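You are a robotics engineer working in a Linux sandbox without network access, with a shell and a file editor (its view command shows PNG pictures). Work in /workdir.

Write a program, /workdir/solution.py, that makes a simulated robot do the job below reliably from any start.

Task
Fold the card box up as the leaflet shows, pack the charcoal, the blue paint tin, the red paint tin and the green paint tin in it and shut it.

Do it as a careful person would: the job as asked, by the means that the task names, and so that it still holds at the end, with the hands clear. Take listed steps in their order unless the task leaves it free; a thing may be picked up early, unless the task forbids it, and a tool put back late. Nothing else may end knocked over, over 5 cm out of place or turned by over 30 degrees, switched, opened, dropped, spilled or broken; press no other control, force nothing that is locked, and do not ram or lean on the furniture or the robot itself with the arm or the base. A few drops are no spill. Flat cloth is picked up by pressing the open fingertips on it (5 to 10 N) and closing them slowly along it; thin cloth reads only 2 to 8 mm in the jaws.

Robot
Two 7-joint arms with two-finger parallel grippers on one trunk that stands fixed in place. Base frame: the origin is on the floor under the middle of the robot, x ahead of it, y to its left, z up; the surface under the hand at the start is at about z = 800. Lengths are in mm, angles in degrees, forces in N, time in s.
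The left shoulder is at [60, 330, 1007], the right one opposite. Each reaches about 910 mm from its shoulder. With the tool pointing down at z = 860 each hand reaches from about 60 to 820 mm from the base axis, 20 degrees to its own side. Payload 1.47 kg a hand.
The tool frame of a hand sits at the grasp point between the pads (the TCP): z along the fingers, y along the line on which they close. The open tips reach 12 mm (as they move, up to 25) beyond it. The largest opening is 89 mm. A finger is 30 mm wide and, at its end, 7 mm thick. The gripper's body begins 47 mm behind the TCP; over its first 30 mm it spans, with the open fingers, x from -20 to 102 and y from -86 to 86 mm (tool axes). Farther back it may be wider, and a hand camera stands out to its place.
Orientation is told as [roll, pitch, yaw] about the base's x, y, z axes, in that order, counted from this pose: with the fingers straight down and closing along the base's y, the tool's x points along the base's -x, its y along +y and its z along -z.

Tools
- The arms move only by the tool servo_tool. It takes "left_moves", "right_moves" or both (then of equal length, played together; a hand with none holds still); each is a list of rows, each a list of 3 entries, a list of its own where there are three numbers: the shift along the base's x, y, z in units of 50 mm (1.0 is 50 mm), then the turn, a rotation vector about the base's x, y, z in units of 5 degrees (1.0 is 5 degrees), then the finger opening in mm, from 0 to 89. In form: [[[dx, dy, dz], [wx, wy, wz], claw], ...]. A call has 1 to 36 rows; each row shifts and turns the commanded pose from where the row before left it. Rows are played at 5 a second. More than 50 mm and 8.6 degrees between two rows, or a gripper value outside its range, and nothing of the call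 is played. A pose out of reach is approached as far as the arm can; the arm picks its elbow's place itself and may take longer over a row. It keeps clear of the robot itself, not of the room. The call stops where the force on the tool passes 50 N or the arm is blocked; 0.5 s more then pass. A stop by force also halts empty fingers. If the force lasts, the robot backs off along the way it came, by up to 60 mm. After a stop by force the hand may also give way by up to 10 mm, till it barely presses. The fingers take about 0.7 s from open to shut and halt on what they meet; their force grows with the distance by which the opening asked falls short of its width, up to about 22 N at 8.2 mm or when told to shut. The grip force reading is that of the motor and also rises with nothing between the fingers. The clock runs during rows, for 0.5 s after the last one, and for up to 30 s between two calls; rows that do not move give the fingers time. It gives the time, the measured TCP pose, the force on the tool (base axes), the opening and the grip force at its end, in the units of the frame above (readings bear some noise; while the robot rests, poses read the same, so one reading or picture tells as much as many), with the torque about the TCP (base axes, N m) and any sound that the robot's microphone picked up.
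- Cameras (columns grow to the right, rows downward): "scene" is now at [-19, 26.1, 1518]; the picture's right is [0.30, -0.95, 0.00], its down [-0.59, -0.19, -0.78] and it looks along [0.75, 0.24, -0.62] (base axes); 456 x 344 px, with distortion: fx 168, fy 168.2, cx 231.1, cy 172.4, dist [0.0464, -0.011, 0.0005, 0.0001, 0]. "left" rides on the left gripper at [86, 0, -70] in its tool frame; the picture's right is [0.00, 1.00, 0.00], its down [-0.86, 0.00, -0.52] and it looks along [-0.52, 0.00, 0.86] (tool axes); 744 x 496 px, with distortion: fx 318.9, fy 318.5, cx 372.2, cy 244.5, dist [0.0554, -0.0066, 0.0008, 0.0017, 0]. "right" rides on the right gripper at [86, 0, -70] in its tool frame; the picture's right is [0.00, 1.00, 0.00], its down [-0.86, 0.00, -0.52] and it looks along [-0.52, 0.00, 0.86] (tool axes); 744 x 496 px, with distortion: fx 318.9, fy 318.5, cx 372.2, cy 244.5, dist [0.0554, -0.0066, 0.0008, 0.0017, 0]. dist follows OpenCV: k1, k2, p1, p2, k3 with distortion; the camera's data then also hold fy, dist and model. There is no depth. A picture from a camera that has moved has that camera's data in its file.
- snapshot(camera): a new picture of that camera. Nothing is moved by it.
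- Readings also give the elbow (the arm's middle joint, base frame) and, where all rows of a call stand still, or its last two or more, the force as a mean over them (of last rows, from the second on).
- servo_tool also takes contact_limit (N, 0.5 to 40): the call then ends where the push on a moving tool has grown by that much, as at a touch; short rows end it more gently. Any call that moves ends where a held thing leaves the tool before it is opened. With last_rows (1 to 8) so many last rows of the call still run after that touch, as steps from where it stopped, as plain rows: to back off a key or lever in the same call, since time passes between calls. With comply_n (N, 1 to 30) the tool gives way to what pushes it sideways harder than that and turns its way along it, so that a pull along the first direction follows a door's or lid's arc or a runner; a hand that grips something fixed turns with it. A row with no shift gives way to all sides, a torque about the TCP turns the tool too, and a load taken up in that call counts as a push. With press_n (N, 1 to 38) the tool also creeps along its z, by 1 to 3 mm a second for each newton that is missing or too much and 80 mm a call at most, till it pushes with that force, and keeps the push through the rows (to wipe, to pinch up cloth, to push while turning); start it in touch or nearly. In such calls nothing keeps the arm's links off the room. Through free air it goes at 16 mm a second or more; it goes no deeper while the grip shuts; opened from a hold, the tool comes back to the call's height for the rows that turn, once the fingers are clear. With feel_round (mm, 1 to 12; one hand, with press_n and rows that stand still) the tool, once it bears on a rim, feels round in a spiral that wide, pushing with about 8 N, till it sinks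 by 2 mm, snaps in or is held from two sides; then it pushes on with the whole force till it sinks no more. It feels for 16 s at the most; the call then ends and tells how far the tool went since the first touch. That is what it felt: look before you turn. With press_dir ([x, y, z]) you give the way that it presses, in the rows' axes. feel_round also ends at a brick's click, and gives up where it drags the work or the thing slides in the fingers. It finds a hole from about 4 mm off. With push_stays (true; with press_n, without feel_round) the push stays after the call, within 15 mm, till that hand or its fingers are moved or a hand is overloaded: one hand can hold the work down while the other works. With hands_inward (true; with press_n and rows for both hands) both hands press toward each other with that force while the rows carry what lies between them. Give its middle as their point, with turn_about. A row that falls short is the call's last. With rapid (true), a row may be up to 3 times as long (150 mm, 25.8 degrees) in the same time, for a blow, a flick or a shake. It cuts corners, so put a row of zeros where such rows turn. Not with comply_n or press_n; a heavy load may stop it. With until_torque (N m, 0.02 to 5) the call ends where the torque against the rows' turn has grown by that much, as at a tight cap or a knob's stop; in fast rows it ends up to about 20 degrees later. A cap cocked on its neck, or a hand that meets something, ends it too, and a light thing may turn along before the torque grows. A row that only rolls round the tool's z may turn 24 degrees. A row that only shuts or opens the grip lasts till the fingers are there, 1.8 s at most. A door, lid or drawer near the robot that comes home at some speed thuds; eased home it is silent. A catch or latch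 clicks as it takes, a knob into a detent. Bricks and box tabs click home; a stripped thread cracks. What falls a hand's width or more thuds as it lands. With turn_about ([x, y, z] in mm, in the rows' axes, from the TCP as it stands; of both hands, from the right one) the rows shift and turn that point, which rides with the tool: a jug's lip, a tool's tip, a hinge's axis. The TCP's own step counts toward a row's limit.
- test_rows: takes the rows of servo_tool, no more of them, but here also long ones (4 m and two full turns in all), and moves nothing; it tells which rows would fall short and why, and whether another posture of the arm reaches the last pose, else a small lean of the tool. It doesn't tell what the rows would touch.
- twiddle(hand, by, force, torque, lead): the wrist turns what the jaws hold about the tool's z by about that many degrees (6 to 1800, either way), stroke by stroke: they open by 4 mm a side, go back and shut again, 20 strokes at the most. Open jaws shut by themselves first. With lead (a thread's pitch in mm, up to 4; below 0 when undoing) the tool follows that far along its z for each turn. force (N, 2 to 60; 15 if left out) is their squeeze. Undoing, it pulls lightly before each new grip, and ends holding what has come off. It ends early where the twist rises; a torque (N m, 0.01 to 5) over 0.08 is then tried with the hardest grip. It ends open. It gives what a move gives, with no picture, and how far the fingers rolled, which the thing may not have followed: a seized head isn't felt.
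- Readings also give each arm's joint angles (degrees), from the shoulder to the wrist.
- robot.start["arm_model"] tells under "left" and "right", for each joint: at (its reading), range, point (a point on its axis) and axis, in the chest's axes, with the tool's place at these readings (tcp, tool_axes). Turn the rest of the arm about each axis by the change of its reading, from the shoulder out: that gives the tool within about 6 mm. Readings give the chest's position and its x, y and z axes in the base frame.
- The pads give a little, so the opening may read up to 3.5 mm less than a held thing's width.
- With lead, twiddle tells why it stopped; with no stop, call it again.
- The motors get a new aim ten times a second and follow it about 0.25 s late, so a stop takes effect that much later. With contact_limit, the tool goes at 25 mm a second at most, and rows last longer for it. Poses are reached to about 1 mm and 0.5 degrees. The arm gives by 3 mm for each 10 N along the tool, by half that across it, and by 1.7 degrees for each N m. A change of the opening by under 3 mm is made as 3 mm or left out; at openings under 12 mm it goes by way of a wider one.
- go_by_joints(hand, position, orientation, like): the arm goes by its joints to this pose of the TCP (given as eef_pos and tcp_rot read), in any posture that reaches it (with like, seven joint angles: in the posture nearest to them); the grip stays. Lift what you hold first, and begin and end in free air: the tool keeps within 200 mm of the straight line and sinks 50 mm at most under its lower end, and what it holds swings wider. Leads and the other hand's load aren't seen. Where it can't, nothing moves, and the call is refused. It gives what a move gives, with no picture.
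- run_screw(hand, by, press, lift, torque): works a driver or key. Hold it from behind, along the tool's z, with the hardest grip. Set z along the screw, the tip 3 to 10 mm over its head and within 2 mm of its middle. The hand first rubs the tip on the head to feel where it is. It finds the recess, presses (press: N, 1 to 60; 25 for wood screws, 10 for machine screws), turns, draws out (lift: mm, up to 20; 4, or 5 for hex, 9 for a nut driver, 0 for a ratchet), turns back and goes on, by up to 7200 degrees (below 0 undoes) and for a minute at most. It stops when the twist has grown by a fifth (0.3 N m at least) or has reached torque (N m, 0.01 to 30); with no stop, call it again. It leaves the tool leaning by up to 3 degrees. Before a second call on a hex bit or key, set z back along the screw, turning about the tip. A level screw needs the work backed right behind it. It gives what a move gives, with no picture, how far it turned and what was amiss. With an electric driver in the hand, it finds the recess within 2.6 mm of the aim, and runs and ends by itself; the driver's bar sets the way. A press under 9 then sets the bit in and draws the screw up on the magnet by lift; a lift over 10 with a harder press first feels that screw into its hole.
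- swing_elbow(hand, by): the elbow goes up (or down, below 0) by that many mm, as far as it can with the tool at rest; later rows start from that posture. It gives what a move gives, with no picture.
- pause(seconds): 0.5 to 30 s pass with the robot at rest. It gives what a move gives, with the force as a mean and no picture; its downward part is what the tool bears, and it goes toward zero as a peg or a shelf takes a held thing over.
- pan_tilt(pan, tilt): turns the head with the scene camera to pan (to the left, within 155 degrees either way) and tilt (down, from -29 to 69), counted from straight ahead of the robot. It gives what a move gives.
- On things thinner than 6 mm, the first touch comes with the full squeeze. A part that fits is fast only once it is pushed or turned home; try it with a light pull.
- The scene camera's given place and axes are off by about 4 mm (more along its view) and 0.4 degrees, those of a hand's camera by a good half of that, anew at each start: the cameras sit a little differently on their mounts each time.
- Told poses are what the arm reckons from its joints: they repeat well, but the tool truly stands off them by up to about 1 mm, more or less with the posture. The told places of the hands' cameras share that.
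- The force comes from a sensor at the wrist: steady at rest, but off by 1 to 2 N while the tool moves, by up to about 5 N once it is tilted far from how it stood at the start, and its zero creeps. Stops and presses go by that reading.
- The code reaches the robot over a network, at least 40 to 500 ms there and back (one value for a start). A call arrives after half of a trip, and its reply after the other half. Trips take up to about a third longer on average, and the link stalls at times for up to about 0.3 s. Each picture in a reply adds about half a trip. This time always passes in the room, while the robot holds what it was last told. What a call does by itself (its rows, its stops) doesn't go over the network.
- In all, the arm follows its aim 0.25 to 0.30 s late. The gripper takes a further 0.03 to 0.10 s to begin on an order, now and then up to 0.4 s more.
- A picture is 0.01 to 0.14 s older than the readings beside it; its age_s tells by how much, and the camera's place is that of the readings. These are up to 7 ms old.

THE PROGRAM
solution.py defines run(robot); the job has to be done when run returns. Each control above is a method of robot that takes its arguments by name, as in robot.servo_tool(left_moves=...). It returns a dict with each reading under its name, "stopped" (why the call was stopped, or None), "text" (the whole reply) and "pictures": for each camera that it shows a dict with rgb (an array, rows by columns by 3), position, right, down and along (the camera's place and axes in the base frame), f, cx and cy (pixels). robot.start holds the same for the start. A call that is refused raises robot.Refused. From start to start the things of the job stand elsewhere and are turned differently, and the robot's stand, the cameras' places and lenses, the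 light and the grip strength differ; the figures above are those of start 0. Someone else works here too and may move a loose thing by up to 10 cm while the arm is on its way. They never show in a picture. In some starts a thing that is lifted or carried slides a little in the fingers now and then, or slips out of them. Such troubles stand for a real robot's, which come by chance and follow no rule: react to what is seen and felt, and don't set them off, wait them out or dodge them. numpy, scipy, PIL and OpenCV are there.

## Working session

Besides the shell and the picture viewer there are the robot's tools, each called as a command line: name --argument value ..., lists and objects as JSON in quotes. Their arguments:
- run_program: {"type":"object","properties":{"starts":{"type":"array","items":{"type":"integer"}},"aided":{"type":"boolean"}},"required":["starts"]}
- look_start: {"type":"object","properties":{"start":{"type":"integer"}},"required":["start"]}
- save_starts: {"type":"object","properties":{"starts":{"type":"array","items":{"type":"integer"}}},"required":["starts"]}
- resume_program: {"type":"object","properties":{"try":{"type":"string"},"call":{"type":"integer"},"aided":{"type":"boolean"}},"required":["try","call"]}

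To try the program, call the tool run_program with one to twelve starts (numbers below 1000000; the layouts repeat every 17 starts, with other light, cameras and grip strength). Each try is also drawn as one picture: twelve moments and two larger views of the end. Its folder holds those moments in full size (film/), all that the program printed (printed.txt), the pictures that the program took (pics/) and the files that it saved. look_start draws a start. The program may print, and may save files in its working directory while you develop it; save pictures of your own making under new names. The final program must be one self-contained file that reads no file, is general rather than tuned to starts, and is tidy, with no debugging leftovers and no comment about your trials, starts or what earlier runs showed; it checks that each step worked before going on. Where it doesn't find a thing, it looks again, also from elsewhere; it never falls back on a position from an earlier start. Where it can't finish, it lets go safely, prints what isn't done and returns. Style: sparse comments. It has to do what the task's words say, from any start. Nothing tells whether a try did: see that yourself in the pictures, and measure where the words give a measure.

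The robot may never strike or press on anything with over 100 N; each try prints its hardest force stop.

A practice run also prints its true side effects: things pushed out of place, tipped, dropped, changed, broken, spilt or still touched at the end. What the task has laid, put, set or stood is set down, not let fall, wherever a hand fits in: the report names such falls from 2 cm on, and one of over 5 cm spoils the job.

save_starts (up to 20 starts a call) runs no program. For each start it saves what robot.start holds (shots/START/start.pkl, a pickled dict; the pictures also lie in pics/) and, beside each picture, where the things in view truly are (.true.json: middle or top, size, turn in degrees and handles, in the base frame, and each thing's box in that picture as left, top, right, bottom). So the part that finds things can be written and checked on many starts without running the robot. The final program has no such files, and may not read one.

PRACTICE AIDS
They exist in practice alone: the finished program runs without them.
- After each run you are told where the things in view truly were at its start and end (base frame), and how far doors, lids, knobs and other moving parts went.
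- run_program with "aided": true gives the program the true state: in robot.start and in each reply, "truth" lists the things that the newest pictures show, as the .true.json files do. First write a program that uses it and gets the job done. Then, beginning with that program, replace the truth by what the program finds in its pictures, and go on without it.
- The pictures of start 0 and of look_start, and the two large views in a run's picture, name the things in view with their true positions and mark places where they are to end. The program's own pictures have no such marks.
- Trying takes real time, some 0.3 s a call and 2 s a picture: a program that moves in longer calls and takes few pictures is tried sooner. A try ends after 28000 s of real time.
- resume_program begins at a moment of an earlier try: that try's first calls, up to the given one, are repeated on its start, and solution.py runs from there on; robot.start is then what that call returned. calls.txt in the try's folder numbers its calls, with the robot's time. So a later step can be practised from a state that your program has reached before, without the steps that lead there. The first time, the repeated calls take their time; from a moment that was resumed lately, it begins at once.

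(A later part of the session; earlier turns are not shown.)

run_program --starts '[306,308,313,315,318,320,316,322,309,314,321,312]'

```text
start 306: the program ran to its end; ended at 1249 s after 479 calls; force stops 0; side effects: none; picture: runs/115_start306/film.png
truly, at the start (base frame, mm): card box middle [488.0, 346.0, 801.0], turned -11.0 degrees; charcoal middle [700.0, -52.0, 819.0], turned 57.0 degrees; card box inside top [488.0, 348.0, 803.0], turned -11.0 degrees; blue paint tin middle [518.0, 38.0, 819.0], turned 44.0 degrees; red paint tin middle [610.0, 57.0, 819.0], turned 59.0 degrees; green paint tin middle [618.0, -36.0, 819.0], turned 74.0 degrees; card box left side middle [373.0, 369.0, 801.0], turned to 0.0 degrees (shut 90.0, open 0.0); card box front wall middle [467.0, 241.0, 801.0], turned to -0.0 degrees (shut 90.0, open 0.0); card box left front ear middle [353.0, 264.0, 801.0], turned to -0.0 degrees (shut 90.0, open 0.0); card box wall top middle [462.0, 213.0, 801.0], turned to -0.0 degrees (shut 90.0, open 0.0); card box inner wall middle [456.0, 185.0, 801.0], turned to -0.0 degrees (shut 90.0, open 0.0); card box left back ear middle [394.0, 474.0, 801.0], turned to 0.0 degrees (shut 90.0, open 0.0); card box back wall middle [509.0, 452.0, 801.0], turned to -0.0 degrees (shut 90.0, open 0.0); card box right side middle [603.0, 324.0, 801.0], turned to 0.0 degrees (shut 90.0, open 0.0); tube tray middle [410.0, -500.0, 815.0], turned 90.0 degrees; card box right front ear middle [582.0, 218.0, 801.0], turned to -0.0 degrees (shut 90.0, open 0.0)
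truly, at the end (base frame, mm): card box middle [472.0, 276.0, 801.0], turned 0.0 degrees; card box inside top [472.0, 278.0, 803.0], turned 0.0 degrees; card box lid middle [472.0, 283.0, 849.0], turned to 94.7 degrees (shut 90.0, open 0.0); card box wall top middle [471.0, 198.0, 853.0], turned to 85.6 degrees (shut 90.0, open 0.0); card box right lid wing middle [558.0, 280.0, 829.0], turned to 93.8 degrees (shut 90.0, open 0.0); card box inner wall middle [471.0, 201.0, 828.0], turned to 93.6 degrees (shut 90.0, open 0.0); card box lid flap middle [471.0, 206.0, 825.0], turned to 85.0 degrees (shut 90.0, open 0.0); card box front wall middle [471.0, 194.0, 827.0], turned to 89.5 degrees (shut 90.0, open 0.0); card box right side middle [563.0, 275.0, 827.0], turned to 90.4 degrees (shut 90.0, open 0.0); card box back wall middle [473.0, 359.0, 827.0], turned to 87.7 degrees (shut 90.0, open 0.0); card box right front ear middle [533.0, 197.0, 827.0], turned to 89.6 degrees (shut 90.0, open 0.0); card box left lid wing middle [385.0, 282.0, 829.0], turned to 89.4 degrees (shut 90.0, open 0.0); card box right back ear middle [535.0, 354.0, 827.0], turned to 89.5 degrees (shut 90.0, open 0.0); card box left side middle [380.0, 277.0, 827.0], turned to 89.7 degrees (shut 90.0, open 0.0); tube tray middle [410.0, -500.0, 815.0], turned 90.0 degrees; rinsing jar middle [670.0, -320.0, 850.0], turned 90.0 degrees
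truly, parts that move: card box left side turns from 90 (shut) to 0 (open) degrees: 0 at the start, 0 to 154.9 on the way, 89.7 at the end; card box front wall turns from 90 (shut) to 0 (open) degrees: -0 at the start, -0 to 90.5 on the way, 89.5 at the end; card box left front ear turns from 90 (shut) to 0 (open) degrees: -0 at the start, -59.2 to 144.4 on the way, 89.6 at the end; card box wall top turns from 90 (shut) to 0 (open) degrees: -0 at the start, -0.1 to 88.5 on the way, 85.6 at the end; card box inner wall turns from 90 (shut) to 0 (open) degrees: -0 at the start, -0 to 108.6 on the way, 93.6 at the end; card box left back ear turns from 90 (shut) to 0 (open) degrees: 0 at the start, -59.2 to 148.6 on the way, 89.5 at the end; card box back wall turns from 90 (shut) to 0 (open) degrees: -0 at the start, -0 to 90.5 on the way, 87.7 at the end; card box right side turns from 90 (shut) to 0 (open) degrees: 0 at the start, 0 to 150.1 on the way, 90.4 at the end
pack the green paint tin: the fingers closed on nothing
The box is folded, packed and shut.

start 308: the program ran to its end; ended at 1230 s after 495 calls; force stops 0; side effects: none; picture: runs/115_start308/film.png
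truly, at the start (base frame, mm): card box middle [548.0, 306.0, 801.0], turned 18.0 degrees; charcoal middle [481.0, -64.0, 819.0], turned -102.0 degrees; card box inside top [547.0, 308.0, 803.0], turned 18.0 degrees; blue paint tin middle [684.0, -81.0, 819.0], turned -115.0 degrees; red paint tin middle [606.0, -133.0, 819.0], turned -100.0 degrees; green paint tin middle [564.0, -50.0, 819.0], turned -85.0 degrees; card box left front ear middle [470.0, 168.0, 801.0], turned to -0.0 degrees (shut 90.0, open 0.0); card box left side middle [436.0, 270.0, 801.0], turned to 0.0 degrees (shut 90.0, open 0.0); card box front wall middle [581.0, 204.0, 801.0], turned to -0.0 degrees (shut 90.0, open 0.0); card box left back ear middle [403.0, 371.0, 801.0], turned to 0.0 degrees (shut 90.0, open 0.0); card box wall top middle [590.0, 177.0, 801.0], turned to -0.0 degrees (shut 90.0, open 0.0); card box inner wall middle [599.0, 150.0, 801.0], turned to -0.0 degrees (shut 90.0, open 0.0); card box back wall middle [514.0, 408.0, 801.0], turned to -0.0 degrees (shut 90.0, open 0.0); goods board middle [578.0, -90.0, 804.0], turned -105.0 degrees; card box left lid wing middle [380.0, 475.0, 801.0], turned to 0.0 degrees (shut 90.0, open 0.0); card box right front ear middle [692.0, 241.0, 801.0], turned to -0.0 degrees (shut 90.0, open 0.0)
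truly, at the end (base frame, mm): card box middle [471.0, 123.0, 801.0], turned 0.0 degrees; card box lid middle [471.0, 130.0, 851.0], turned to 93.2 degrees (shut 90.0, open 0.0); card box wall top middle [472.0, 45.0, 853.0], turned to 81.3 degrees (shut 90.0, open 0.0); card box lid flap middle [471.0, 53.0, 829.0], turned to 86.5 degrees (shut 90.0, open 0.0); card box right lid wing middle [556.0, 128.0, 832.0], turned to 95.3 degrees (shut 90.0, open 0.0); card box inner wall middle [472.0, 49.0, 828.0], turned to 97.8 degrees (shut 90.0, open 0.0); card box front wall middle [472.0, 42.0, 827.0], turned to 89.5 degrees (shut 90.0, open 0.0); card box right side middle [563.0, 124.0, 827.0], turned to 90.0 degrees (shut 90.0, open 0.0); card box left lid wing middle [384.0, 127.0, 832.0], turned to 89.5 degrees (shut 90.0, open 0.0); card box back wall middle [471.0, 206.0, 827.0], turned to 87.6 degrees (shut 90.0, open 0.0); card box right front ear middle [534.0, 45.0, 827.0], turned to 89.6 degrees (shut 90.0, open 0.0); card box right back ear middle [534.0, 202.0, 827.0], turned to 89.5 degrees (shut 90.0, open 0.0); card box left side middle [379.0, 123.0, 827.0], turned to 89.5 degrees (shut 90.0, open 0.0); tube tray middle [410.0, -500.0, 815.0], turned 90.0 degrees; goods board middle [578.0, -90.0, 804.0], turned -105.0 degrees; rinsing jar middle [670.0, -320.0, 850.0], turned 90.0 degrees
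truly, parts that move: card box left front ear turns from 90 (shut) to 0 (open) degrees: -0 at the start, -46.6 to 148.7 on the way, 89.6 at the end; card box left side turns from 90 (shut) to 0 (open) degrees: 0 at the start, 0 to 151.3 on the way, 89.5 at the end; card box front wall turns from 90 (shut) to 0 (open) degrees: -0 at the start, -0.1 to 90.5 on the way, 89.5 at the end; card box left back ear turns from 90 (shut) to 0 (open) degrees: 0 at the start, -46.5 to 146.8 on the way, 89.8 at the end; card box wall top turns from 90 (shut) to 0 (open) degrees: -0 at the start, -1.7 to 84 on the way, 81.3 at the end; card box inner wall turns from 90 (shut) to 0 (open) degrees: -0 at the start, -0 to 110.6 on the way, 97.8 at the end; card box back wall turns from 90 (shut) to 0 (open) degrees: -0 at the start, -0.1 to 90.5 on the way, 87.6 at the end; card box left lid wing turns from 90 (shut) to 0 (open) degrees: 0 at the start, 0 to 162.7 on the way, 89.5 at the end
fold up the sides: not right yet
The box is folded, packed and shut.

start 313: the program ran to its end; ended at 1060 s after 428 calls; force stops 0; side effects: none; picture: runs/115_start313/film.png
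truly, at the start (base frame, mm): card box middle [478.0, 206.0, 801.0], turned -5.0 degrees; charcoal middle [446.0, -234.0, 819.0], turned 3.0 degrees; card box inside top [478.0, 208.0, 803.0], turned -5.0 degrees; blue paint tin middle [411.0, -34.0, 819.0], turned -10.0 degrees; red paint tin middle [481.0, -96.0, 819.0], turned 5.0 degrees; green paint tin middle [411.0, -158.0, 819.0], turned 20.0 degrees; card box left side middle [361.0, 217.0, 801.0], turned to 0.0 degrees (shut 90.0, open 0.0); card box left front ear middle [351.0, 110.0, 801.0], turned to -0.0 degrees (shut 90.0, open 0.0); goods board middle [446.0, -134.0, 804.0], turned 0.0 degrees; card box front wall middle [468.0, 99.0, 801.0], turned to -0.0 degrees (shut 90.0, open 0.0); card box wall top middle [465.0, 71.0, 801.0], turned to -0.0 degrees (shut 90.0, open 0.0); card box left back ear middle [371.0, 323.0, 801.0], turned to 0.0 degrees (shut 90.0, open 0.0); card box inner wall middle [463.0, 42.0, 801.0], turned to -0.0 degrees (shut 90.0, open 0.0); card box back wall middle [487.0, 313.0, 801.0], turned to -0.0 degrees (shut 90.0, open 0.0); card box right side middle [594.0, 196.0, 801.0], turned to 0.0 degrees (shut 90.0, open 0.0); card box right front ear middle [584.0, 89.0, 801.0], turned to -0.0 degrees (shut 90.0, open 0.0)
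truly, at the end (base frame, mm): card box middle [424.0, 112.0, 801.0], turned 1.0 degrees; card box inside top [424.0, 113.0, 803.0], turned 1.0 degrees; card box lid middle [424.0, 119.0, 851.0], turned to 93.6 degrees (shut 90.0, open 0.0); card box wall top middle [425.0, 33.0, 853.0], turned to 78.9 degrees (shut 90.0, open 0.0); card box right lid wing middle [509.0, 117.0, 831.0], turned to 95.0 degrees (shut 90.0, open 0.0); card box lid flap middle [425.0, 42.0, 828.0], turned to 86.2 degrees (shut 90.0, open 0.0); card box inner wall middle [425.0, 37.0, 829.0], turned to 100.1 degrees (shut 90.0, open 0.0); card box front wall middle [425.0, 30.0, 827.0], turned to 89.6 degrees (shut 90.0, open 0.0); card box right side middle [515.0, 113.0, 827.0], turned to 90.1 degrees (shut 90.0, open 0.0); card box back wall middle [423.0, 194.0, 827.0], turned to 87.6 degrees (shut 90.0, open 0.0); card box left lid wing middle [337.0, 115.0, 831.0], turned to 90.1 degrees (shut 90.0, open 0.0); card box right front ear middle [487.0, 34.0, 827.0], turned to 89.6 degrees (shut 90.0, open 0.0); card box right back ear middle [486.0, 191.0, 827.0], turned to 89.5 degrees (shut 90.0, open 0.0); card box left side middle [332.0, 111.0, 827.0], turned to 89.6 degrees (shut 90.0, open 0.0); tube tray middle [360.0, -500.0, 815.0], turned 90.0 degrees; goods board middle [446.0, -134.0, 804.0], turned 0.0 degrees
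truly, parts that move: card box left side turns from 90 (shut) to 0 (open) degrees: 0 at the start, 0 to 155.1 on the way, 89.6 at the end; card box left front ear turns from 90 (shut) to 0 (open) degrees: -0 at the start, -60 to 148 on the way, 89.6 at the end; card box front wall turns from 90 (shut) to 0 (open) degrees: -0 at the start, -0.1 to 90.5 on the way, 89.6 at the end; card box wall top turns from 90 (shut) to 0 (open) degrees: -0 at the start, -2.9 to 81.9 on the way, 78.9 at the end; card box left back ear turns from 90 (shut) to 0 (open) degrees: 0 at the start, -60 to 150 on the way, 89.5 at the end; card box inner wall turns from 90 (shut) to 0 (open) degrees: -0 at the start, -0.5 to 111.2 on the way, 100.1 at the end; card box back wall turns from 90 (shut) to 0 (open) degrees: -0 at the start, -0 to 90.5 on the way, 87.6 at the end; card box right side turns from 90 (shut) to 0 (open) degrees: 0 at the start, 0 to 146.8 on the way, 90.1 at the end
The box is folded, packed and shut.

start 315: the program ran to its end; ended at 1035 s after 438 calls; force stops 0; side effects: none; picture: runs/115_start315/film.png
truly, at the start (base frame, mm): card box middle [588.0, 171.0, 801.0], turned 10.0 degrees; charcoal middle [653.0, -161.0, 819.0], turned 162.0 degrees; card box inside top [588.0, 173.0, 803.0], turned 10.0 degrees; blue paint tin middle [612.0, -360.0, 819.0], turned 149.0 degrees; red paint tin middle [570.0, -277.0, 819.0], turned 164.0 degrees; green paint tin middle [657.0, -245.0, 819.0], turned 179.0 degrees; card box left side middle [473.0, 150.0, 801.0], turned to 0.0 degrees (shut 90.0, open 0.0); card box left front ear middle [492.0, 44.0, 801.0], turned to -0.0 degrees (shut 90.0, open 0.0); goods board middle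 [616.0, -254.0, 804.0], turned 159.0 degrees; card box left back ear middle [454.0, 255.0, 801.0], turned to 0.0 degrees (shut 90.0, open 0.0); card box front wall middle [607.0, 65.0, 801.0], turned to -0.0 degrees (shut 90.0, open 0.0); card box wall top middle [613.0, 37.0, 801.0], turned to -0.0 degrees (shut 90.0, open 0.0); card box inner wall middle [618.0, 9.0, 801.0], turned to -0.0 degrees (shut 90.0, open 0.0); card box back wall middle [570.0, 276.0, 801.0], turned to -0.0 degrees (shut 90.0, open 0.0); card box left lid wing middle [446.0, 361.0, 801.0], turned to 0.0 degrees (shut 90.0, open 0.0)
truly, at the end (base frame, mm): card box middle [531.0, 53.0, 801.0], turned 0.0 degrees; card box inside top [531.0, 55.0, 803.0], turned 0.0 degrees; card box lid middle [531.0, 60.0, 851.0], turned to 93.8 degrees (shut 90.0, open 0.0); card box wall top middle [530.0, -25.0, 853.0], turned to 84.1 degrees (shut 90.0, open 0.0); card box lid flap middle [531.0, -17.0, 828.0], turned to 86.0 degrees (shut 90.0, open 0.0); card box right lid wing middle [617.0, 57.0, 831.0], turned to 93.1 degrees (shut 90.0, open 0.0); card box inner wall middle [530.0, -21.0, 828.0], turned to 95.0 degrees (shut 90.0, open 0.0); card box front wall middle [530.0, -29.0, 827.0], turned to 89.5 degrees (shut 90.0, open 0.0); card box right side middle [623.0, 52.0, 827.0], turned to 90.0 degrees (shut 90.0, open 0.0); card box left lid wing middle [444.0, 58.0, 831.0], turned to 89.6 degrees (shut 90.0, open 0.0); card box back wall middle [532.0, 136.0, 827.0], turned to 87.6 degrees (shut 90.0, open 0.0); card box right front ear middle [593.0, -26.0, 827.0], turned to 89.6 degrees (shut 90.0, open 0.0); card box right back ear middle [595.0, 131.0, 827.0], turned to 89.5 degrees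 (shut 90.0, open 0.0); card box left side middle [440.0, 54.0, 827.0], turned to 89.9 degrees (shut 90.0, open 0.0); goods board middle [616.0, -255.0, 804.0], turned 159.0 degrees; tube tray middle [510.0, -650.0, 815.0], turned 90.0 degrees
truly, parts that move: card box left side turns from 90 (shut) to 0 (open) degrees: 0 at the start, 0 to 153.8 on the way, 89.9 at the end; card box left front ear turns from 90 (shut) to 0 (open) degrees: -0 at the start, -55.5 to 148.3 on the way, 89.6 at the end; card box left back ear turns from 90 (shut) to 0 (open) degrees: 0 at the start, -55.4 to 148.2 on the way, 90 at the end; card box front wall turns from 90 (shut) to 0 (open) degrees: -0 at the start, -0.1 to 90.5 on the way, 89.5 at the end; card box wall top turns from 90 (shut) to 0 (open) degrees: -0 at the start, -0 to 86 on the way, 84.1 at the end; card box inner wall turns from 90 (shut) to 0 (open) degrees: -0 at the start, -0 to 108.9 on the way, 95 at the end; card box back wall turns from 90 (shut) to 0 (open) degrees: -0 at the start, -0 to 90.5 on the way, 87.6 at the end; card box left lid wing turns from 90 (shut) to 0 (open) degrees: 0 at the start, 0 to 159.9 on the way, 89.6 at the end
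The box is folded, packed and shut.

start 318: the program ran to its end; ended at 1044 s after 439 calls; force stops 0; side effects: none; picture: runs/115_start318/film.png
truly, at the start (base frame, mm): card box middle [502.0, 250.0, 801.0], turned -9.0 degrees; charcoal middle [517.0, -26.0, 819.0], turned 161.0 degrees; card box inside top [502.0, 252.0, 803.0], turned -9.0 degrees; blue paint tin middle [476.0, -225.0, 819.0], turned 148.0 degrees; red paint tin middle [433.0, -141.0, 819.0], turned 163.0 degrees; green paint tin middle [521.0, -109.0, 819.0], turned 178.0 degrees; card box left front ear middle [370.0, 161.0, 801.0], turned to -0.0 degrees (shut 90.0, open 0.0); card box left side middle [386.0, 268.0, 801.0], turned to 0.0 degrees (shut 90.0, open 0.0); card box front wall middle [486.0, 144.0, 801.0], turned to -0.0 degrees (shut 90.0, open 0.0); card box wall top middle [482.0, 115.0, 801.0], turned to -0.0 degrees (shut 90.0, open 0.0); card box inner wall middle [477.0, 87.0, 801.0], turned to -0.0 degrees (shut 90.0, open 0.0); card box left back ear middle [403.0, 373.0, 801.0], turned to 0.0 degrees (shut 90.0, open 0.0); card box back wall middle [518.0, 356.0, 801.0], turned to -0.0 degrees (shut 90.0, open 0.0); card box right front ear middle [602.0, 126.0, 801.0], turned to -0.0 degrees (shut 90.0, open 0.0); card box right side middle [618.0, 232.0, 801.0], turned to 0.0 degrees (shut 90.0, open 0.0); goods board middle [480.0, -119.0, 804.0], turned 158.0 degrees
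truly, at the end (base frame, mm): card box middle [470.0, 142.0, 801.0], turned 0.0 degrees; card box inside top [470.0, 143.0, 803.0], turned 0.0 degrees; card box lid middle [470.0, 149.0, 851.0], turned to 93.4 degrees (shut 90.0, open 0.0); card box wall top middle [470.0, 63.0, 853.0], turned to 87.3 degrees (shut 90.0, open 0.0); card box right lid wing middle [556.0, 146.0, 831.0], turned to 93.4 degrees (shut 90.0, open 0.0); card box lid flap middle [470.0, 71.0, 829.0], turned to 86.3 degrees (shut 90.0, open 0.0); card box inner wall middle [470.0, 67.0, 828.0], turned to 91.9 degrees (shut 90.0, open 0.0); card box front wall middle [470.0, 60.0, 827.0], turned to 89.4 degrees (shut 90.0, open 0.0); card box right side middle [562.0, 142.0, 827.0], turned to 90.1 degrees (shut 90.0, open 0.0); card box back wall middle [470.0, 224.0, 827.0], turned to 87.6 degrees (shut 90.0, open 0.0); card box left lid wing middle [383.0, 146.0, 831.0], turned to 89.6 degrees (shut 90.0, open 0.0); card box right front ear middle [533.0, 63.0, 827.0], turned to 89.6 degrees (shut 90.0, open 0.0); card box right back ear middle [533.0, 220.0, 827.0], turned to 89.5 degrees (shut 90.0, open 0.0); card box left side middle [379.0, 141.0, 827.0], turned to 89.6 degrees (shut 90.0, open 0.0); goods board middle [480.0, -119.0, 804.0], turned 158.0 degrees; tube tray middle [410.0, -500.0, 815.0], turned 90.0 degrees
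truly, parts that move: card box left front ear turns from 90 (shut) to 0 (open) degrees: -0 at the start, -60.5 to 149.8 on the way, 89.6 at the end; card box left side turns from 90 (shut) to 0 (open) degrees: 0 at the start, 0 to 155.3 on the way, 89.6 at the end; card box front wall turns from 90 (shut) to 0 (open) degrees: -0 at the start, -0.1 to 90.5 on the way, 89.4 at the end; card box wall top turns from 90 (shut) to 0 (open) degrees: -0 at the start, -1.2 to 90.2 on the way, 87.3 at the end; card box inner wall turns from 90 (shut) to 0 (open) degrees: -0 at the start, -0 to 109.8 on the way, 91.9 at the end; card box left back ear turns from 90 (shut) to 0 (open) degrees: 0 at the start, -60.4 to 149 on the way, 89.5 at the end; card box back wall turns from 90 (shut) to 0 (open) degrees: -0 at the start, -0 to 90.5 on the way, 87.6 at the end; card box right front ear turns from 90 (shut) to 0 (open) degrees: -0 at the start, -42.9 to 146.4 on the way, 89.6 at the end
The box is folded, packed and shut.

start 320: the program ran to its end; ended at 1120 s after 464 calls; force stops 0; side effects: none; picture: runs/115_start320/film.png
truly, at the start (base frame, mm): card box middle [544.0, 253.0, 801.0], turned -15.0 degrees; charcoal middle [702.0, 4.0, 819.0], turned 137.0 degrees; card box inside top [544.0, 254.0, 803.0], turned -15.0 degrees; blue paint tin middle [583.0, -160.0, 819.0], turned 124.0 degrees; red paint tin middle [578.0, -67.0, 819.0], turned 139.0 degrees; green paint tin middle [672.0, -74.0, 819.0], turned 154.0 degrees; card box left side middle [431.0, 284.0, 801.0], turned to 0.0 degrees (shut 90.0, open 0.0); card box left front ear middle [402.0, 180.0, 801.0], turned to -0.0 degrees (shut 90.0, open 0.0); card box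 front wall middle [515.0, 149.0, 801.0], turned to -0.0 degrees (shut 90.0, open 0.0); card box left back ear middle [460.0, 387.0, 801.0], turned to 0.0 degrees (shut 90.0, open 0.0); card box wall top middle [508.0, 122.0, 801.0], turned to -0.0 degrees (shut 90.0, open 0.0); card box inner wall middle [500.0, 94.0, 801.0], turned to -0.0 degrees (shut 90.0, open 0.0); card box back wall middle [572.0, 356.0, 801.0], turned to -0.0 degrees (shut 90.0, open 0.0); card box right side middle [657.0, 222.0, 801.0], turned to 0.0 degrees (shut 90.0, open 0.0); card box right front ear middle [628.0, 118.0, 801.0], turned to -0.0 degrees (shut 90.0, open 0.0); card box left lid wing middle [498.0, 486.0, 801.0], turned to 0.0 degrees (shut 90.0, open 0.0)
truly, at the end (base frame, mm): card box middle [481.0, 96.0, 801.0], turned 0.0 degrees; card box inside top [481.0, 98.0, 803.0], turned 0.0 degrees; card box lid middle [481.0, 103.0, 850.0], turned to 94.0 degrees (shut 90.0, open 0.0); card box wall top middle [480.0, 18.0, 853.0], turned to 86.6 degrees (shut 90.0, open 0.0); card box right lid wing middle [566.0, 100.0, 831.0], turned to 95.3 degrees (shut 90.0, open 0.0); card box lid flap middle [480.0, 26.0, 827.0], turned to 85.8 degrees (shut 90.0, open 0.0); card box inner wall middle [480.0, 22.0, 828.0], turned to 92.6 degrees (shut 90.0, open 0.0); card box front wall middle [480.0, 15.0, 827.0], turned to 89.5 degrees (shut 90.0, open 0.0); card box right side middle [572.0, 96.0, 827.0], turned to 90.2 degrees (shut 90.0, open 0.0); card box back wall middle [481.0, 179.0, 827.0], turned to 87.6 degrees (shut 90.0, open 0.0); card box left lid wing middle [394.0, 101.0, 831.0], turned to 90.1 degrees (shut 90.0, open 0.0); card box right front ear middle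 [542.0, 18.0, 827.0], turned to 89.6 degrees (shut 90.0, open 0.0); card box right back ear middle [544.0, 175.0, 827.0], turned to 89.5 degrees (shut 90.0, open 0.0); card box left side middle [389.0, 97.0, 827.0], turned to 89.6 degrees (shut 90.0, open 0.0); goods board middle [630.0, -65.0, 804.0], turned 134.0 degrees; tube tray middle [460.0, -550.0, 815.0], turned 90.0 degrees
truly, parts that move: card box left side turns from 90 (shut) to 0 (open) degrees: 0 at the start, 0 to 152 on the way, 89.6 at the end; card box left front ear turns from 90 (shut) to 0 (open) degrees: -0 at the start, -49 to 149.2 on the way, 89.6 at the end; card box front wall turns from 90 (shut) to 0 (open) degrees: -0 at the start, -0.1 to 90.6 on the way, 89.5 at the end; card box left back ear turns from 90 (shut) to 0 (open) degrees: 0 at the start, -49 to 145.8 on the way, 89.5 at the end; card box wall top turns from 90 (shut) to 0 (open) degrees: -0 at the start, -0.1 to 90 on the way, 86.6 at the end; card box inner wall turns from 90 (shut) to 0 (open) degrees: -0 at the start, -0 to 110.7 on the way, 92.6 at the end; card box back wall turns from 90 (shut) to 0 (open) degrees: -0 at the start, -0.1 to 90.5 on the way, 87.6 at the end; card box right side turns from 90 (shut) to 0 (open) degrees: 0 at the start, 0 to 148.1 on the way, 90.2 at the end
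The box is folded, packed and shut.

start 316: the program ran to its end; ended at 1085 s after 433 calls; force stops 0; side effects: none; picture: runs/115_start316/film.png
truly, at the start (base frame, mm): card box middle [665.0, 99.0, 801.0], turned 27.0 degrees; charcoal middle [672.0, -372.0, 819.0], turned 2.0 degrees; card box inside top [664.0, 100.0, 803.0], turned 27.0 degrees; blue paint tin middle [642.0, -171.0, 819.0], turned -11.0 degrees; red paint tin middle [711.0, -235.0, 819.0], turned 4.0 degrees; green paint tin middle [639.0, -295.0, 819.0], turned 19.0 degrees; card box left back ear middle [512.0, 140.0, 801.0], turned to 0.0 degrees (shut 90.0, open 0.0); card box left side middle [560.0, 45.0, 801.0], turned to 0.0 degrees (shut 90.0, open 0.0); card box left lid wing middle [473.0, 239.0, 801.0], turned to 0.0 degrees (shut 90.0, open 0.0); card box left front ear middle [610.0, -50.0, 801.0], turned to -0.0 degrees (shut 90.0, open 0.0); card box back wall middle [616.0, 194.0, 801.0], turned to -0.0 degrees (shut 90.0, open 0.0); card box lid middle [569.0, 285.0, 801.0], turned to -0.0 degrees (shut 90.0, open 0.0); goods board middle [675.0, -272.0, 804.0], turned -1.0 degrees; card box lid flap middle [525.0, 372.0, 801.0], turned to 0.0 degrees (shut 90.0, open 0.0); card box front wall middle [714.0, 3.0, 801.0], turned to -0.0 degrees (shut 90.0, open 0.0)
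truly, at the end (base frame, mm): card box middle [585.0, 53.0, 801.0], turned -1.0 degrees; card box inside top [585.0, 55.0, 803.0], turned -1.0 degrees; card box lid middle [585.0, 60.0, 850.0], turned to 94.3 degrees (shut 90.0, open 0.0); card box wall top middle [583.0, -25.0, 853.0], turned to 84.8 degrees (shut 90.0, open 0.0); card box right lid wing middle [670.0, 56.0, 830.0], turned to 95.0 degrees (shut 90.0, open 0.0); card box inner wall middle [583.0, -22.0, 828.0], turned to 94.3 degrees (shut 90.0, open 0.0); card box lid flap middle [583.0, -17.0, 826.0], turned to 85.4 degrees (shut 90.0, open 0.0); card box front wall middle [583.0, -29.0, 827.0], turned to 89.5 degrees (shut 90.0, open 0.0); card box right side middle [676.0, 51.0, 827.0], turned to 89.9 degrees (shut 90.0, open 0.0); card box back wall middle [586.0, 136.0, 827.0], turned to 87.7 degrees (shut 90.0, open 0.0); card box left lid wing middle [498.0, 59.0, 830.0], turned to 90.4 degrees (shut 90.0, open 0.0); card box right front ear middle [645.0, -26.0, 827.0], turned to 89.6 degrees (shut 90.0, open 0.0); card box right back ear middle [649.0, 130.0, 827.0], turned to 89.5 degrees (shut 90.0, open 0.0); card box left side middle [493.0, 55.0, 827.0], turned to 89.9 degrees (shut 90.0, open 0.0); goods board middle [675.0, -272.0, 804.0], turned -1.0 degrees; tube tray middle [560.0, -650.0, 815.0], turned 90.0 degrees
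truly, parts that move: card box left back ear turns from 90 (shut) to 0 (open) degrees: 0 at the start, -55.2 to 150.8 on the way, 89.5 at the end; card box left side turns from 90 (shut) to 0 (open) degrees: 0 at the start, 0 to 153.7 on the way, 89.9 at the end; card box left lid wing turns from 90 (shut) to 0 (open) degrees: 0 at the start, 0 to 160.3 on the way, 90.4 at the end; card box left front ear turns from 90 (shut) to 0 (open) degrees: -0 at the start, -55.2 to 150.5 on the way, 89.6 at the end; card box back wall turns from 90 (shut) to 0 (open) degrees: -0 at the start, -0 to 90.5 on the way, 87.7 at the end; card box lid turns from 90 (shut) to 0 (open) degrees: -0 at the start, -1.8 to 94.3 on the way, 94.3 at the end; card box lid flap turns from 90 (shut) to 0 (open) degrees: 0 at the start, -3.9 to 123.3 on the way, 85.4 at the end; card box front wall turns from 90 (shut) to 0 (open) degrees: -0 at the start, -0.1 to 90.5 on the way, 89.5 at the end
The box is folded, packed and shut.

start 322: the program ran to its end; ended at 1102 s after 435 calls; force stops 0; side effects: none; picture: runs/115_start322/film.png
truly, at the start (base frame, mm): card box middle [609.0, 304.0, 801.0], turned -41.0 degrees; charcoal middle [487.0, -5.0, 819.0], turned -106.0 degrees; card box inside top [610.0, 305.0, 803.0], turned -41.0 degrees; blue paint tin middle [688.0, -36.0, 819.0], turned -119.0 degrees; red paint tin middle [607.0, -82.0, 819.0], turned -104.0 degrees; green paint tin middle [570.0, 4.0, 819.0], turned -89.0 degrees; card box left front ear middle [450.0, 300.0, 801.0], turned to -0.0 degrees (shut 90.0, open 0.0); card box inner wall middle [501.0, 180.0, 801.0], turned to -0.0 degrees (shut 90.0, open 0.0); card box wall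 top middle [519.0, 201.0, 801.0], turned to -0.0 degrees (shut 90.0, open 0.0); card box front wall middle [538.0, 223.0, 801.0], turned to -0.0 degrees (shut 90.0, open 0.0); card box left side middle [520.0, 381.0, 801.0], turned to 0.0 degrees (shut 90.0, open 0.0); goods board middle [582.0, -37.0, 804.0], turned -109.0 degrees; card box right front ear middle [627.0, 146.0, 801.0], turned to -0.0 degrees (shut 90.0, open 0.0); card box left back ear middle [590.0, 461.0, 801.0], turned to 0.0 degrees (shut 90.0, open 0.0)
truly, at the end (base frame, mm): card box middle [536.0, 180.0, 801.0], turned -1.0 degrees; charcoal middle [537.0, 223.0, 813.0], turned 178.0 degrees; card box inside top [536.0, 182.0, 803.0], turned -1.0 degrees; blue paint tin middle [590.0, 59.0, 824.0], turned -175.0 degrees; red paint tin middle [607.0, -82.0, 819.0], turned -104.0 degrees; green paint tin middle [570.0, 4.0, 819.0], turned -89.0 degrees; card box lid flap middle [541.0, 430.0, 928.0], turned to 72.2 degrees (shut 90.0, open 0.0); card box left lid wing middle [452.0, 365.0, 885.0], turned to 89.8 degrees (shut 90.0, open 0.0); card box lid middle [539.0, 371.0, 867.0], turned to 4.6 degrees (shut 90.0, open 0.0); card box wall top middle [534.0, 101.0, 853.0], turned to 86.4 degrees (shut 90.0, open 0.0); goods board middle [582.0, -37.0, 804.0], turned -109.0 degrees; card box right front ear middle [596.0, 100.0, 827.0], turned to 89.6 degrees (shut 90.0, open 0.0); card box front wall middle [534.0, 98.0, 827.0], turned to 89.4 degrees (shut 90.0, open 0.0); card box inner wall middle [534.0, 105.0, 828.0], turned to 92.8 degrees (shut 90.0, open 0.0); card box right lid wing middle [625.0, 362.0, 885.0], turned to 94.9 degrees (shut 90.0, open 0.0); card box left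 back ear middle [474.0, 261.0, 827.0], turned to 85.9 degrees (shut 90.0, open 0.0)
truly, parts that move: card box left front ear turns from 90 (shut) to 0 (open) degrees: -0 at the start, -62.2 to 149.4 on the way, 89.6 at the end; card box inner wall turns from 90 (shut) to 0 (open) degrees: -0 at the start, -0.4 to 108.9 on the way, 92.8 at the end; card box wall top turns from 90 (shut) to 0 (open) degrees: -0 at the start, -0.7 to 90.1 on the way, 86.4 at the end; card box front wall turns from 90 (shut) to 0 (open) degrees: -0 at the start, -0.1 to 90.5 on the way, 89.4 at the end; card box left side turns from 90 (shut) to 0 (open) degrees: 0 at the start, 0 to 155.8 on the way, 89.4 at the end; card box right front ear turns from 90 (shut) to 0 (open) degrees: -0 at the start, -28.4 to 149.1 on the way, 89.6 at the end; card box left back ear turns from 90 (shut) to 0 (open) degrees: 0 at the start, -62.1 to 144.9 on the way, 85.9 at the end; card box back wall turns from 90 (shut) to 0 (open) degrees: -0 at the start, -0.1 to 74.7 on the way, 28 at the end
pack the blue paint tin: it slipped from the fingers
pack the blue paint tin: it is not to be seen
Not done: pack the blue paint tin, pack the red paint tin, pack the green paint tin, shut the lid

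start 309: the program ran to its end; ended at 1354 s after 598 calls; force stops 0; side effects: none; picture: runs/115_start309/film.png
truly, at the start (base frame, mm): card box middle [604.0, 293.0, 801.0], turned 170.0 degrees; charcoal middle [566.0, -135.0, 819.0], turned -86.0 degrees; card box inside top [604.0, 292.0, 803.0], turned 170.0 degrees; blue paint tin middle [766.0, -97.0, 819.0], turned -99.0 degrees; red paint tin middle [704.0, -168.0, 819.0], turned -84.0 degrees; green paint tin middle [642.0, -99.0, 819.0], turned -69.0 degrees; card box lid flap middle [551.0, -9.0, 801.0], turned to 0.0 degrees (shut 90.0, open 0.0); goods board middle [666.0, -134.0, 804.0], turned -89.0 degrees; card box right lid wing middle [462.0, 103.0, 801.0], turned to 0.0 degrees (shut 90.0, open 0.0); card box right back ear middle [471.0, 209.0, 801.0], turned to 0.0 degrees (shut 90.0, open 0.0); card box lid middle [568.0, 87.0, 801.0], turned to 0.0 degrees (shut 90.0, open 0.0); card box right side middle [489.0, 314.0, 801.0], turned to -0.0 degrees (shut 90.0, open 0.0); card box back wall middle [586.0, 188.0, 801.0], turned to -0.0 degrees (shut 90.0, open 0.0); card box left lid wing middle [672.0, 66.0, 801.0], turned to 0.0 degrees (shut 90.0, open 0.0); tube tray middle [560.0, -500.0, 815.0], turned 90.0 degrees
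truly, at the end (base frame, mm): card box middle [580.0, 53.0, 801.0], turned 0.0 degrees; card box inside top [580.0, 55.0, 803.0], turned 0.0 degrees; card box lid middle [580.0, 60.0, 851.0], turned to 93.6 degrees (shut 90.0, open 0.0); card box wall top middle [580.0, -26.0, 853.0], turned to 87.2 degrees (shut 90.0, open 0.0); card box right lid wing middle [665.0, 58.0, 831.0], turned to 94.1 degrees (shut 90.0, open 0.0); card box lid flap middle [580.0, -17.0, 828.0], turned to 86.1 degrees (shut 90.0, open 0.0); card box inner wall middle [580.0, -22.0, 828.0], turned to 92.0 degrees (shut 90.0, open 0.0); card box front wall middle [580.0, -29.0, 827.0], turned to 89.4 degrees (shut 90.0, open 0.0); card box back wall middle [579.0, 135.0, 827.0], turned to 87.6 degrees (shut 90.0, open 0.0); card box right side middle [671.0, 53.0, 827.0], turned to 90.0 degrees (shut 90.0, open 0.0); card box left lid wing middle [493.0, 56.0, 831.0], turned to 89.8 degrees (shut 90.0, open 0.0); card box right front ear middle [643.0, -25.0, 827.0], turned to 89.6 degrees (shut 90.0, open 0.0); card box right back ear middle [642.0, 132.0, 827.0], turned to 89.5 degrees (shut 90.0, open 0.0); card box left side middle [488.0, 52.0, 827.0], turned to 90.1 degrees (shut 90.0, open 0.0); goods board middle [666.0, -134.0, 804.0], turned -89.0 degrees; tube tray middle [560.0, -500.0, 815.0], turned 90.0 degrees
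truly, parts that move: card box lid flap turns from 90 (shut) to 0 (open) degrees: 0 at the start, -5.6 to 124.4 on the way, 86.1 at the end; card box right lid wing turns from 90 (shut) to 0 (open) degrees: 0 at the start, 0 to 158.7 on the way, 94.1 at the end; card box right back ear turns from 90 (shut) to 0 (open) degrees: 0 at the start, -27.9 to 146.3 on the way, 89.5 at the end; card box lid turns from 90 (shut) to 0 (open) degrees: 0 at the start, -0.5 to 93.6 on the way, 93.6 at the end; card box right side turns from 90 (shut) to 0 (open) degrees: -0 at the start, -0 to 146.8 on the way, 90 at the end; card box back wall turns from 90 (shut) to 0 (open) degrees: -0 at the start, -0 to 90.5 on the way, 87.6 at the end; card box left lid wing turns from 90 (shut) to 0 (open) degrees: 0 at the start, 0 to 159.9 on the way, 89.8 at the end; card box right front ear turns from 90 (shut) to 0 (open) degrees: -0 at the start, -27.9 to 149.3 on the way, 89.6 at the end
fold up the sides: not right yet
fold up the sides: not right yet
pack the charcoal: it slipped from the fingers
pack the charcoal: the right hand does not reach [580.  95. 916.]
pack the blue paint tin: it slipped from the fingers
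The box is folded, packed and shut.

start 314: the program ran to its end; ended at 1052 s after 427 calls; force stops 0; side effects: none; picture: runs/115_start314/film.png
truly, at the start (base frame, mm): card box middle [563.0, 252.0, 801.0], turned 26.0 degrees; charcoal middle [708.0, -10.0, 819.0], turned 134.0 degrees; card box inside top [563.0, 253.0, 803.0], turned 26.0 degrees; blue paint tin middle [581.0, -168.0, 819.0], turned 121.0 degrees; red paint tin middle [581.0, -74.0, 819.0], turned 136.0 degrees; green paint tin middle [674.0, -86.0, 819.0], turned 151.0 degrees; card box left side middle [458.0, 200.0, 801.0], turned to 0.0 degrees (shut 90.0, open 0.0); card box left back ear middle [411.0, 296.0, 801.0], turned to 0.0 degrees (shut 90.0, open 0.0); card box left front ear middle [506.0, 104.0, 801.0], turned to -0.0 degrees (shut 90.0, open 0.0); card box left lid wing middle [374.0, 395.0, 801.0], turned to 0.0 degrees (shut 90.0, open 0.0); card box back wall middle [516.0, 348.0, 801.0], turned to -0.0 degrees (shut 90.0, open 0.0); card box front wall middle [611.0, 156.0, 801.0], turned to -0.0 degrees (shut 90.0, open 0.0); card box wall top middle [624.0, 130.0, 801.0], turned to -0.0 degrees (shut 90.0, open 0.0); goods board middle [633.0, -76.0, 804.0], turned 131.0 degrees; card box inner wall middle [636.0, 104.0, 801.0], turned to -0.0 degrees (shut 90.0, open 0.0); card box lid middle [471.0, 440.0, 801.0], turned to -0.0 degrees (shut 90.0, open 0.0)
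truly, at the end (base frame, mm): card box middle [482.0, 90.0, 801.0], turned 0.0 degrees; card box inside top [482.0, 91.0, 803.0], turned 0.0 degrees; card box lid middle [482.0, 97.0, 850.0], turned to 93.9 degrees (shut 90.0, open 0.0); card box wall top middle [483.0, 11.0, 853.0], turned to 78.1 degrees (shut 90.0, open 0.0); card box right lid wing middle [568.0, 95.0, 831.0], turned to 94.8 degrees (shut 90.0, open 0.0); card box inner wall middle [483.0, 15.0, 829.0], turned to 100.9 degrees (shut 90.0, open 0.0); card box lid flap middle [483.0, 20.0, 827.0], turned to 85.9 degrees (shut 90.0, open 0.0); card box front wall middle [483.0, 8.0, 827.0], turned to 89.6 degrees (shut 90.0, open 0.0); card box back wall middle [482.0, 172.0, 827.0], turned to 87.6 degrees (shut 90.0, open 0.0); card box right side middle [574.0, 91.0, 827.0], turned to 90.0 degrees (shut 90.0, open 0.0); card box left lid wing middle [395.0, 93.0, 831.0], turned to 90.0 degrees (shut 90.0, open 0.0); card box right front ear middle [545.0, 12.0, 827.0], turned to 89.6 degrees (shut 90.0, open 0.0); card box right back ear middle [545.0, 169.0, 827.0], turned to 89.5 degrees (shut 90.0, open 0.0); card box left side middle [391.0, 89.0, 827.0], turned to 89.6 degrees (shut 90.0, open 0.0); tube tray middle [460.0, -500.0, 815.0], turned 90.0 degrees; goods board middle [633.0, -76.0, 804.0], turned 131.0 degrees
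truly, parts that move: card box left side turns from 90 (shut) to 0 (open) degrees: 0 at the start, 0 to 154.2 on the way, 89.6 at the end; card box left back ear turns from 90 (shut) to 0 (open) degrees: 0 at the start, -56.8 to 147.8 on the way, 89.5 at the end; card box left front ear turns from 90 (shut) to 0 (open) degrees: -0 at the start, -56.9 to 148.3 on the way, 89.6 at the end; card box left lid wing turns from 90 (shut) to 0 (open) degrees: 0 at the start, 0 to 161.6 on the way, 90 at the end; card box back wall turns from 90 (shut) to 0 (open) degrees: -0 at the start, -0 to 90.5 on the way, 87.6 at the end; card box front wall turns from 90 (shut) to 0 (open) degrees: -0 at the start, -0.1 to 90.6 on the way, 89.6 at the end; card box wall top turns from 90 (shut) to 0 (open) degrees: -0 at the start, -0 to 80.2 on the way, 78.1 at the end; card box inner wall turns from 90 (shut) to 0 (open) degrees: -0 at the start, -0 to 109.8 on the way, 100.9 at the end
The box is folded, packed and shut.

start 321: the program ran to its end; ended at 1084 s after 437 calls; force stops 0; side effects: none; picture: runs/115_start321/film.png
truly, at the start (base frame, mm): card box middle [546.0, 226.0, 801.0], turned 16.0 degrees; charcoal middle [538.0, -242.0, 819.0], turned -1.0 degrees; card box inside top [545.0, 228.0, 803.0], turned 16.0 degrees; blue paint tin middle [518.0, -40.0, 819.0], turned -14.0 degrees; red paint tin middle [583.0, -107.0, 819.0], turned 1.0 degrees; green paint tin middle [509.0, -164.0, 819.0], turned 16.0 degrees; card box left side middle [433.0, 193.0, 801.0], turned to 0.0 degrees (shut 90.0, open 0.0); card box left back ear middle [403.0, 296.0, 801.0], turned to 0.0 degrees (shut 90.0, open 0.0); goods board middle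 [545.0, -143.0, 804.0], turned -4.0 degrees; card box left front ear middle [464.0, 90.0, 801.0], turned to -0.0 degrees (shut 90.0, open 0.0); card box back wall middle [515.0, 329.0, 801.0], turned to -0.0 degrees (shut 90.0, open 0.0); card box front wall middle [576.0, 123.0, 801.0], turned to -0.0 degrees (shut 90.0, open 0.0); card box left lid wing middle [384.0, 400.0, 801.0], turned to 0.0 degrees (shut 90.0, open 0.0); card box wall top middle [584.0, 96.0, 801.0], turned to -0.0 degrees (shut 90.0, open 0.0); card box inner wall middle [592.0, 68.0, 801.0], turned to -0.0 degrees (shut 90.0, open 0.0); card box lid middle [487.0, 427.0, 801.0], turned to 0.0 degrees (shut 90.0, open 0.0)
truly, at the end (base frame, mm): card box middle [480.0, 107.0, 801.0], turned 1.0 degrees; card box inside top [480.0, 108.0, 803.0], turned 1.0 degrees; card box lid middle [480.0, 114.0, 851.0], turned to 93.6 degrees (shut 90.0, open 0.0); card box wall top middle [482.0, 28.0, 853.0], turned to 84.1 degrees (shut 90.0, open 0.0); card box right lid wing middle [566.0, 112.0, 831.0], turned to 94.8 degrees (shut 90.0, open 0.0); card box lid flap middle [482.0, 36.0, 828.0], turned to 86.1 degrees (shut 90.0, open 0.0); card box inner wall middle [482.0, 32.0, 828.0], turned to 95.0 degrees (shut 90.0, open 0.0); card box front wall middle [482.0, 25.0, 827.0], turned to 89.5 degrees (shut 90.0, open 0.0); card box right side middle [572.0, 108.0, 827.0], turned to 90.4 degrees (shut 90.0, open 0.0); card box back wall middle [479.0, 189.0, 827.0], turned to 87.6 degrees (shut 90.0, open 0.0); card box left lid wing middle [393.0, 109.0, 831.0], turned to 90.2 degrees (shut 90.0, open 0.0); card box right front ear middle [544.0, 29.0, 827.0], turned to 89.6 degrees (shut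 90.0, open 0.0); card box right back ear middle [542.0, 186.0, 827.0], turned to 89.5 degrees (shut 90.0, open 0.0); card box left side middle [389.0, 105.0, 827.0], turned to 89.6 degrees (shut 90.0, open 0.0); goods board middle [545.0, -143.0, 804.0], turned -4.0 degrees; tube tray middle [460.0, -550.0, 815.0], turned 90.0 degrees
truly, parts that move: card box left side turns from 90 (shut) to 0 (open) degrees: 0 at the start, 0 to 154.6 on the way, 89.6 at the end; card box left back ear turns from 90 (shut) to 0 (open) degrees: 0 at the start, -58.2 to 147.7 on the way, 89.5 at the end; card box left front ear turns from 90 (shut) to 0 (open) degrees: -0 at the start, -58.2 to 146.9 on the way, 89.6 at the end; card box back wall turns from 90 (shut) to 0 (open) degrees: -0 at the start, -0 to 90.5 on the way, 87.6 at the end; card box front wall turns from 90 (shut) to 0 (open) degrees: -0 at the start, -0.1 to 90.5 on the way, 89.5 at the end; card box left lid wing turns from 90 (shut) to 0 (open) degrees: 0 at the start, 0 to 161.4 on the way, 90.2 at the end; card box wall top turns from 90 (shut) to 0 (open) degrees: -0 at the start, -0.1 to 86.6 on the way, 84.1 at the end; card box inner wall turns from 90 (shut) to 0 (open) degrees: -0 at the start, -0.2 to 108.6 on the way, 95 at the end
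The box is folded, packed and shut.

start 312: the program ran to its end; ended at 1070 s after 494 calls; force stops 0; side effects: none; picture: runs/115_start312/film.png
truly, at the start (base frame, mm): card box middle [486.0, 112.0, 801.0], turned 13.0 degrees; charcoal middle [415.0, -265.0, 819.0], turned -107.0 degrees; card box inside top [485.0, 113.0, 803.0], turned 13.0 degrees; blue paint tin middle [615.0, -300.0, 819.0], turned -120.0 degrees; red paint tin middle [533.0, -345.0, 819.0], turned -105.0 degrees; green paint tin middle [499.0, -258.0, 819.0], turned -90.0 degrees; card box left side middle [371.0, 85.0, 801.0], turned to 0.0 degrees (shut 90.0, open 0.0); card box left front ear middle [396.0, -20.0, 801.0], turned to -0.0 degrees (shut 90.0, open 0.0); card box front wall middle [510.0, 7.0, 801.0], turned to -0.0 degrees (shut 90.0, open 0.0); card box left back ear middle [347.0, 189.0, 801.0], turned to 0.0 degrees (shut 90.0, open 0.0); card box wall top middle [516.0, -21.0, 801.0], turned to -0.0 degrees (shut 90.0, open 0.0); card box inner wall middle [523.0, -49.0, 801.0], turned to -0.0 degrees (shut 90.0, open 0.0); card box back wall middle [461.0, 216.0, 801.0], turned to -0.0 degrees (shut 90.0, open 0.0); card box right side middle [600.0, 138.0, 801.0], turned to 0.0 degrees (shut 90.0, open 0.0); card box right front ear middle [624.0, 34.0, 801.0], turned to -0.0 degrees (shut 90.0, open 0.0); card box left lid wing middle [333.0, 294.0, 801.0], turned to 0.0 degrees (shut 90.0, open 0.0)
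truly, at the end (base frame, mm): card box middle [425.0, 52.0, 801.0], turned 1.0 degrees; card box inside top [425.0, 53.0, 803.0], turned 1.0 degrees; card box lid middle [425.0, 59.0, 851.0], turned to 93.3 degrees (shut 90.0, open 0.0); card box wall top middle [427.0, -27.0, 853.0], turned to 79.5 degrees (shut 90.0, open 0.0); card box right lid wing middle [510.0, 57.0, 832.0], turned to 95.6 degrees (shut 90.0, open 0.0); card box lid flap middle [426.0, -18.0, 829.0], turned to 86.4 degrees (shut 90.0, open 0.0); card box inner wall middle [426.0, -23.0, 829.0], turned to 99.6 degrees (shut 90.0, open 0.0); card box front wall middle [427.0, -30.0, 827.0], turned to 89.5 degrees (shut 90.0, open 0.0); card box right side middle [517.0, 53.0, 827.0], turned to 90.0 degrees (shut 90.0, open 0.0); card box back wall middle [424.0, 134.0, 827.0], turned to 87.6 degrees (shut 90.0, open 0.0); card box left lid wing middle [338.0, 55.0, 832.0], turned to 89.8 degrees (shut 90.0, open 0.0); card box right front ear middle [489.0, -26.0, 827.0], turned to 89.6 degrees (shut 90.0, open 0.0); card box right back ear middle [487.0, 131.0, 827.0], turned to 89.5 degrees (shut 90.0, open 0.0); card box left side middle [334.0, 50.0, 827.0], turned to 89.6 degrees (shut 90.0, open 0.0); goods board middle [509.0, -299.0, 804.0], turned -110.0 degrees; rinsing jar middle [620.0, -520.0, 850.0], turned 90.0 degrees
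truly, parts that move: card box left side turns from 90 (shut) to 0 (open) degrees: 0 at the start, 0 to 149.4 on the way, 89.6 at the end; card box left front ear turns from 90 (shut) to 0 (open) degrees: -0 at the start, -39.2 to 148 on the way, 89.6 at the end; card box front wall turns from 90 (shut) to 0 (open) degrees: -0 at the start, -0.1 to 90.6 on the way, 89.5 at the end; card box left back ear turns from 90 (shut) to 0 (open) degrees: 0 at the start, -39.2 to 149.4 on the way, 89.5 at the end; card box wall top turns from 90 (shut) to 0 (open) degrees: -0 at the start, -0.6 to 82.9 on the way, 79.5 at the end; card box inner wall turns from 90 (shut) to 0 (open) degrees: -0 at the start, -0 to 117.9 on the way, 99.6 at the end; card box back wall turns from 90 (shut) to 0 (open) degrees: -0 at the start, -0.1 to 90.5 on the way, 87.6 at the end; card box right side turns from 90 (shut) to 0 (open) degrees: 0 at the start, 0 to 147.7 on the way, 90 at the end
pack the charcoal: it slipped from the fingers
pack the red paint tin: it slipped from the fingers
The box is folded, packed and shut.
```

```bash
cd /workdir; cmp solution.py dev/final_115.py; ls runs/115_start322 runs/115_start322/film; ls runs/115_start322/pics | tail -60 | grep png | tr '\n' ' '; tail -70 runs/115_start322/calls.txt | tr '\n' ';'
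```

```text
runs/115_start322:
calls.txt
film
film.png
pics
printed.txt
solution.py

runs/115_start322/film:
00_0s.png
01_43s.png
02_78s.png
03_121s.png
04_175s.png
05_243s.png
06_345s.png
07_493s.png
08_679s.png
09_804s.png
10_943s.png
11_1102s.png
359_left.png 382_left.png 390_left.png 395_right.png 404_right.png 422_right.png 424_right.png 426_right.png 439_right.png 441_right.png 451_left.png 454_right.png 456_right.png 458_right.png 461_right.png 463_right.png 465_right.png 467_right.png 469_right.png 471_right.png 473_right.png 475_right.png 477_right.png 479_right.png 481_right.png 483_right.png 485_right.png 487_right.png 489_right.png 491_right.png 366 964.5 s servo_tool;367 968.2 s servo_tool;368 968.6 s snapshot;369 971.7 s servo_tool;370 972.0 s snapshot;371 974.8 s servo_tool;372 975.2 s snapshot;373 977.2 s servo_tool;374 980.8 s servo_tool;375 982.5 s servo_tool;376 984.2 s servo_tool;377 987.3 s servo_tool;378 990.6 s servo_tool;379 993.6 s servo_tool;380 996.8 s servo_tool;381 998.3 s servo_tool;382 1000.4 s servo_tool;383 1002.3 s servo_tool;384 1002.7 s snapshot;385 1006.8 s servo_tool;386 1007.1 s snapshot;387 1009.6 s servo_tool;388 1013.3 s servo_tool;389 1015.2 s servo_tool;390 1016.7 s servo_tool;391 1018.6 s servo_tool;392 1020.4 s servo_tool;393 1022.6 s servo_tool;394 1025.4 s servo_tool;395 1028.7 s servo_tool;396 1029.0 s snapshot;397 1033.0 s servo_tool;398 1036.5 s servo_tool;399 1036.9 s snapshot;400 1039.2 s servo_tool;401 1039.7 s snapshot;402 1043.2 s servo_tool;403 1043.6 s snapshot;404 1047.9 s servo_tool;405 1048.3 s snapshot;406 1050.9 s servo_tool;407 1051.3 s snapshot;408 1054.1 s servo_tool;409 1054.5 s snapshot;410 1058.3 s servo_tool;411 1058.8 s snapshot;412 1061.9 s servo_tool;413 1062.3 s snapshot;414 1064.7 s servo_tool;415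 1065.2 s snapshot;416 1069.1 s servo_tool;417 1069.6 s snapshot;418 1072.4 s servo_tool;419 1072.8 s snapshot;420 1075.7 s servo_tool;421 1076.0 s snapshot;422 1080.4 s servo_tool;423 1080.8 s snapshot;424 1083.3 s servo_tool;425 1083.7 s snapshot;426 1086.6 s servo_tool;427 1087.0 s snapshot;428 1090.8 s servo_tool;429 1091.2 s snapshot;430 1094.3 s servo_tool;431 1094.7 s snapshot;432 1097.0 s servo_tool;433 1097.4 s snapshot;434 1101.3 s servo_tool;435 1101.6 s snapshot;
```

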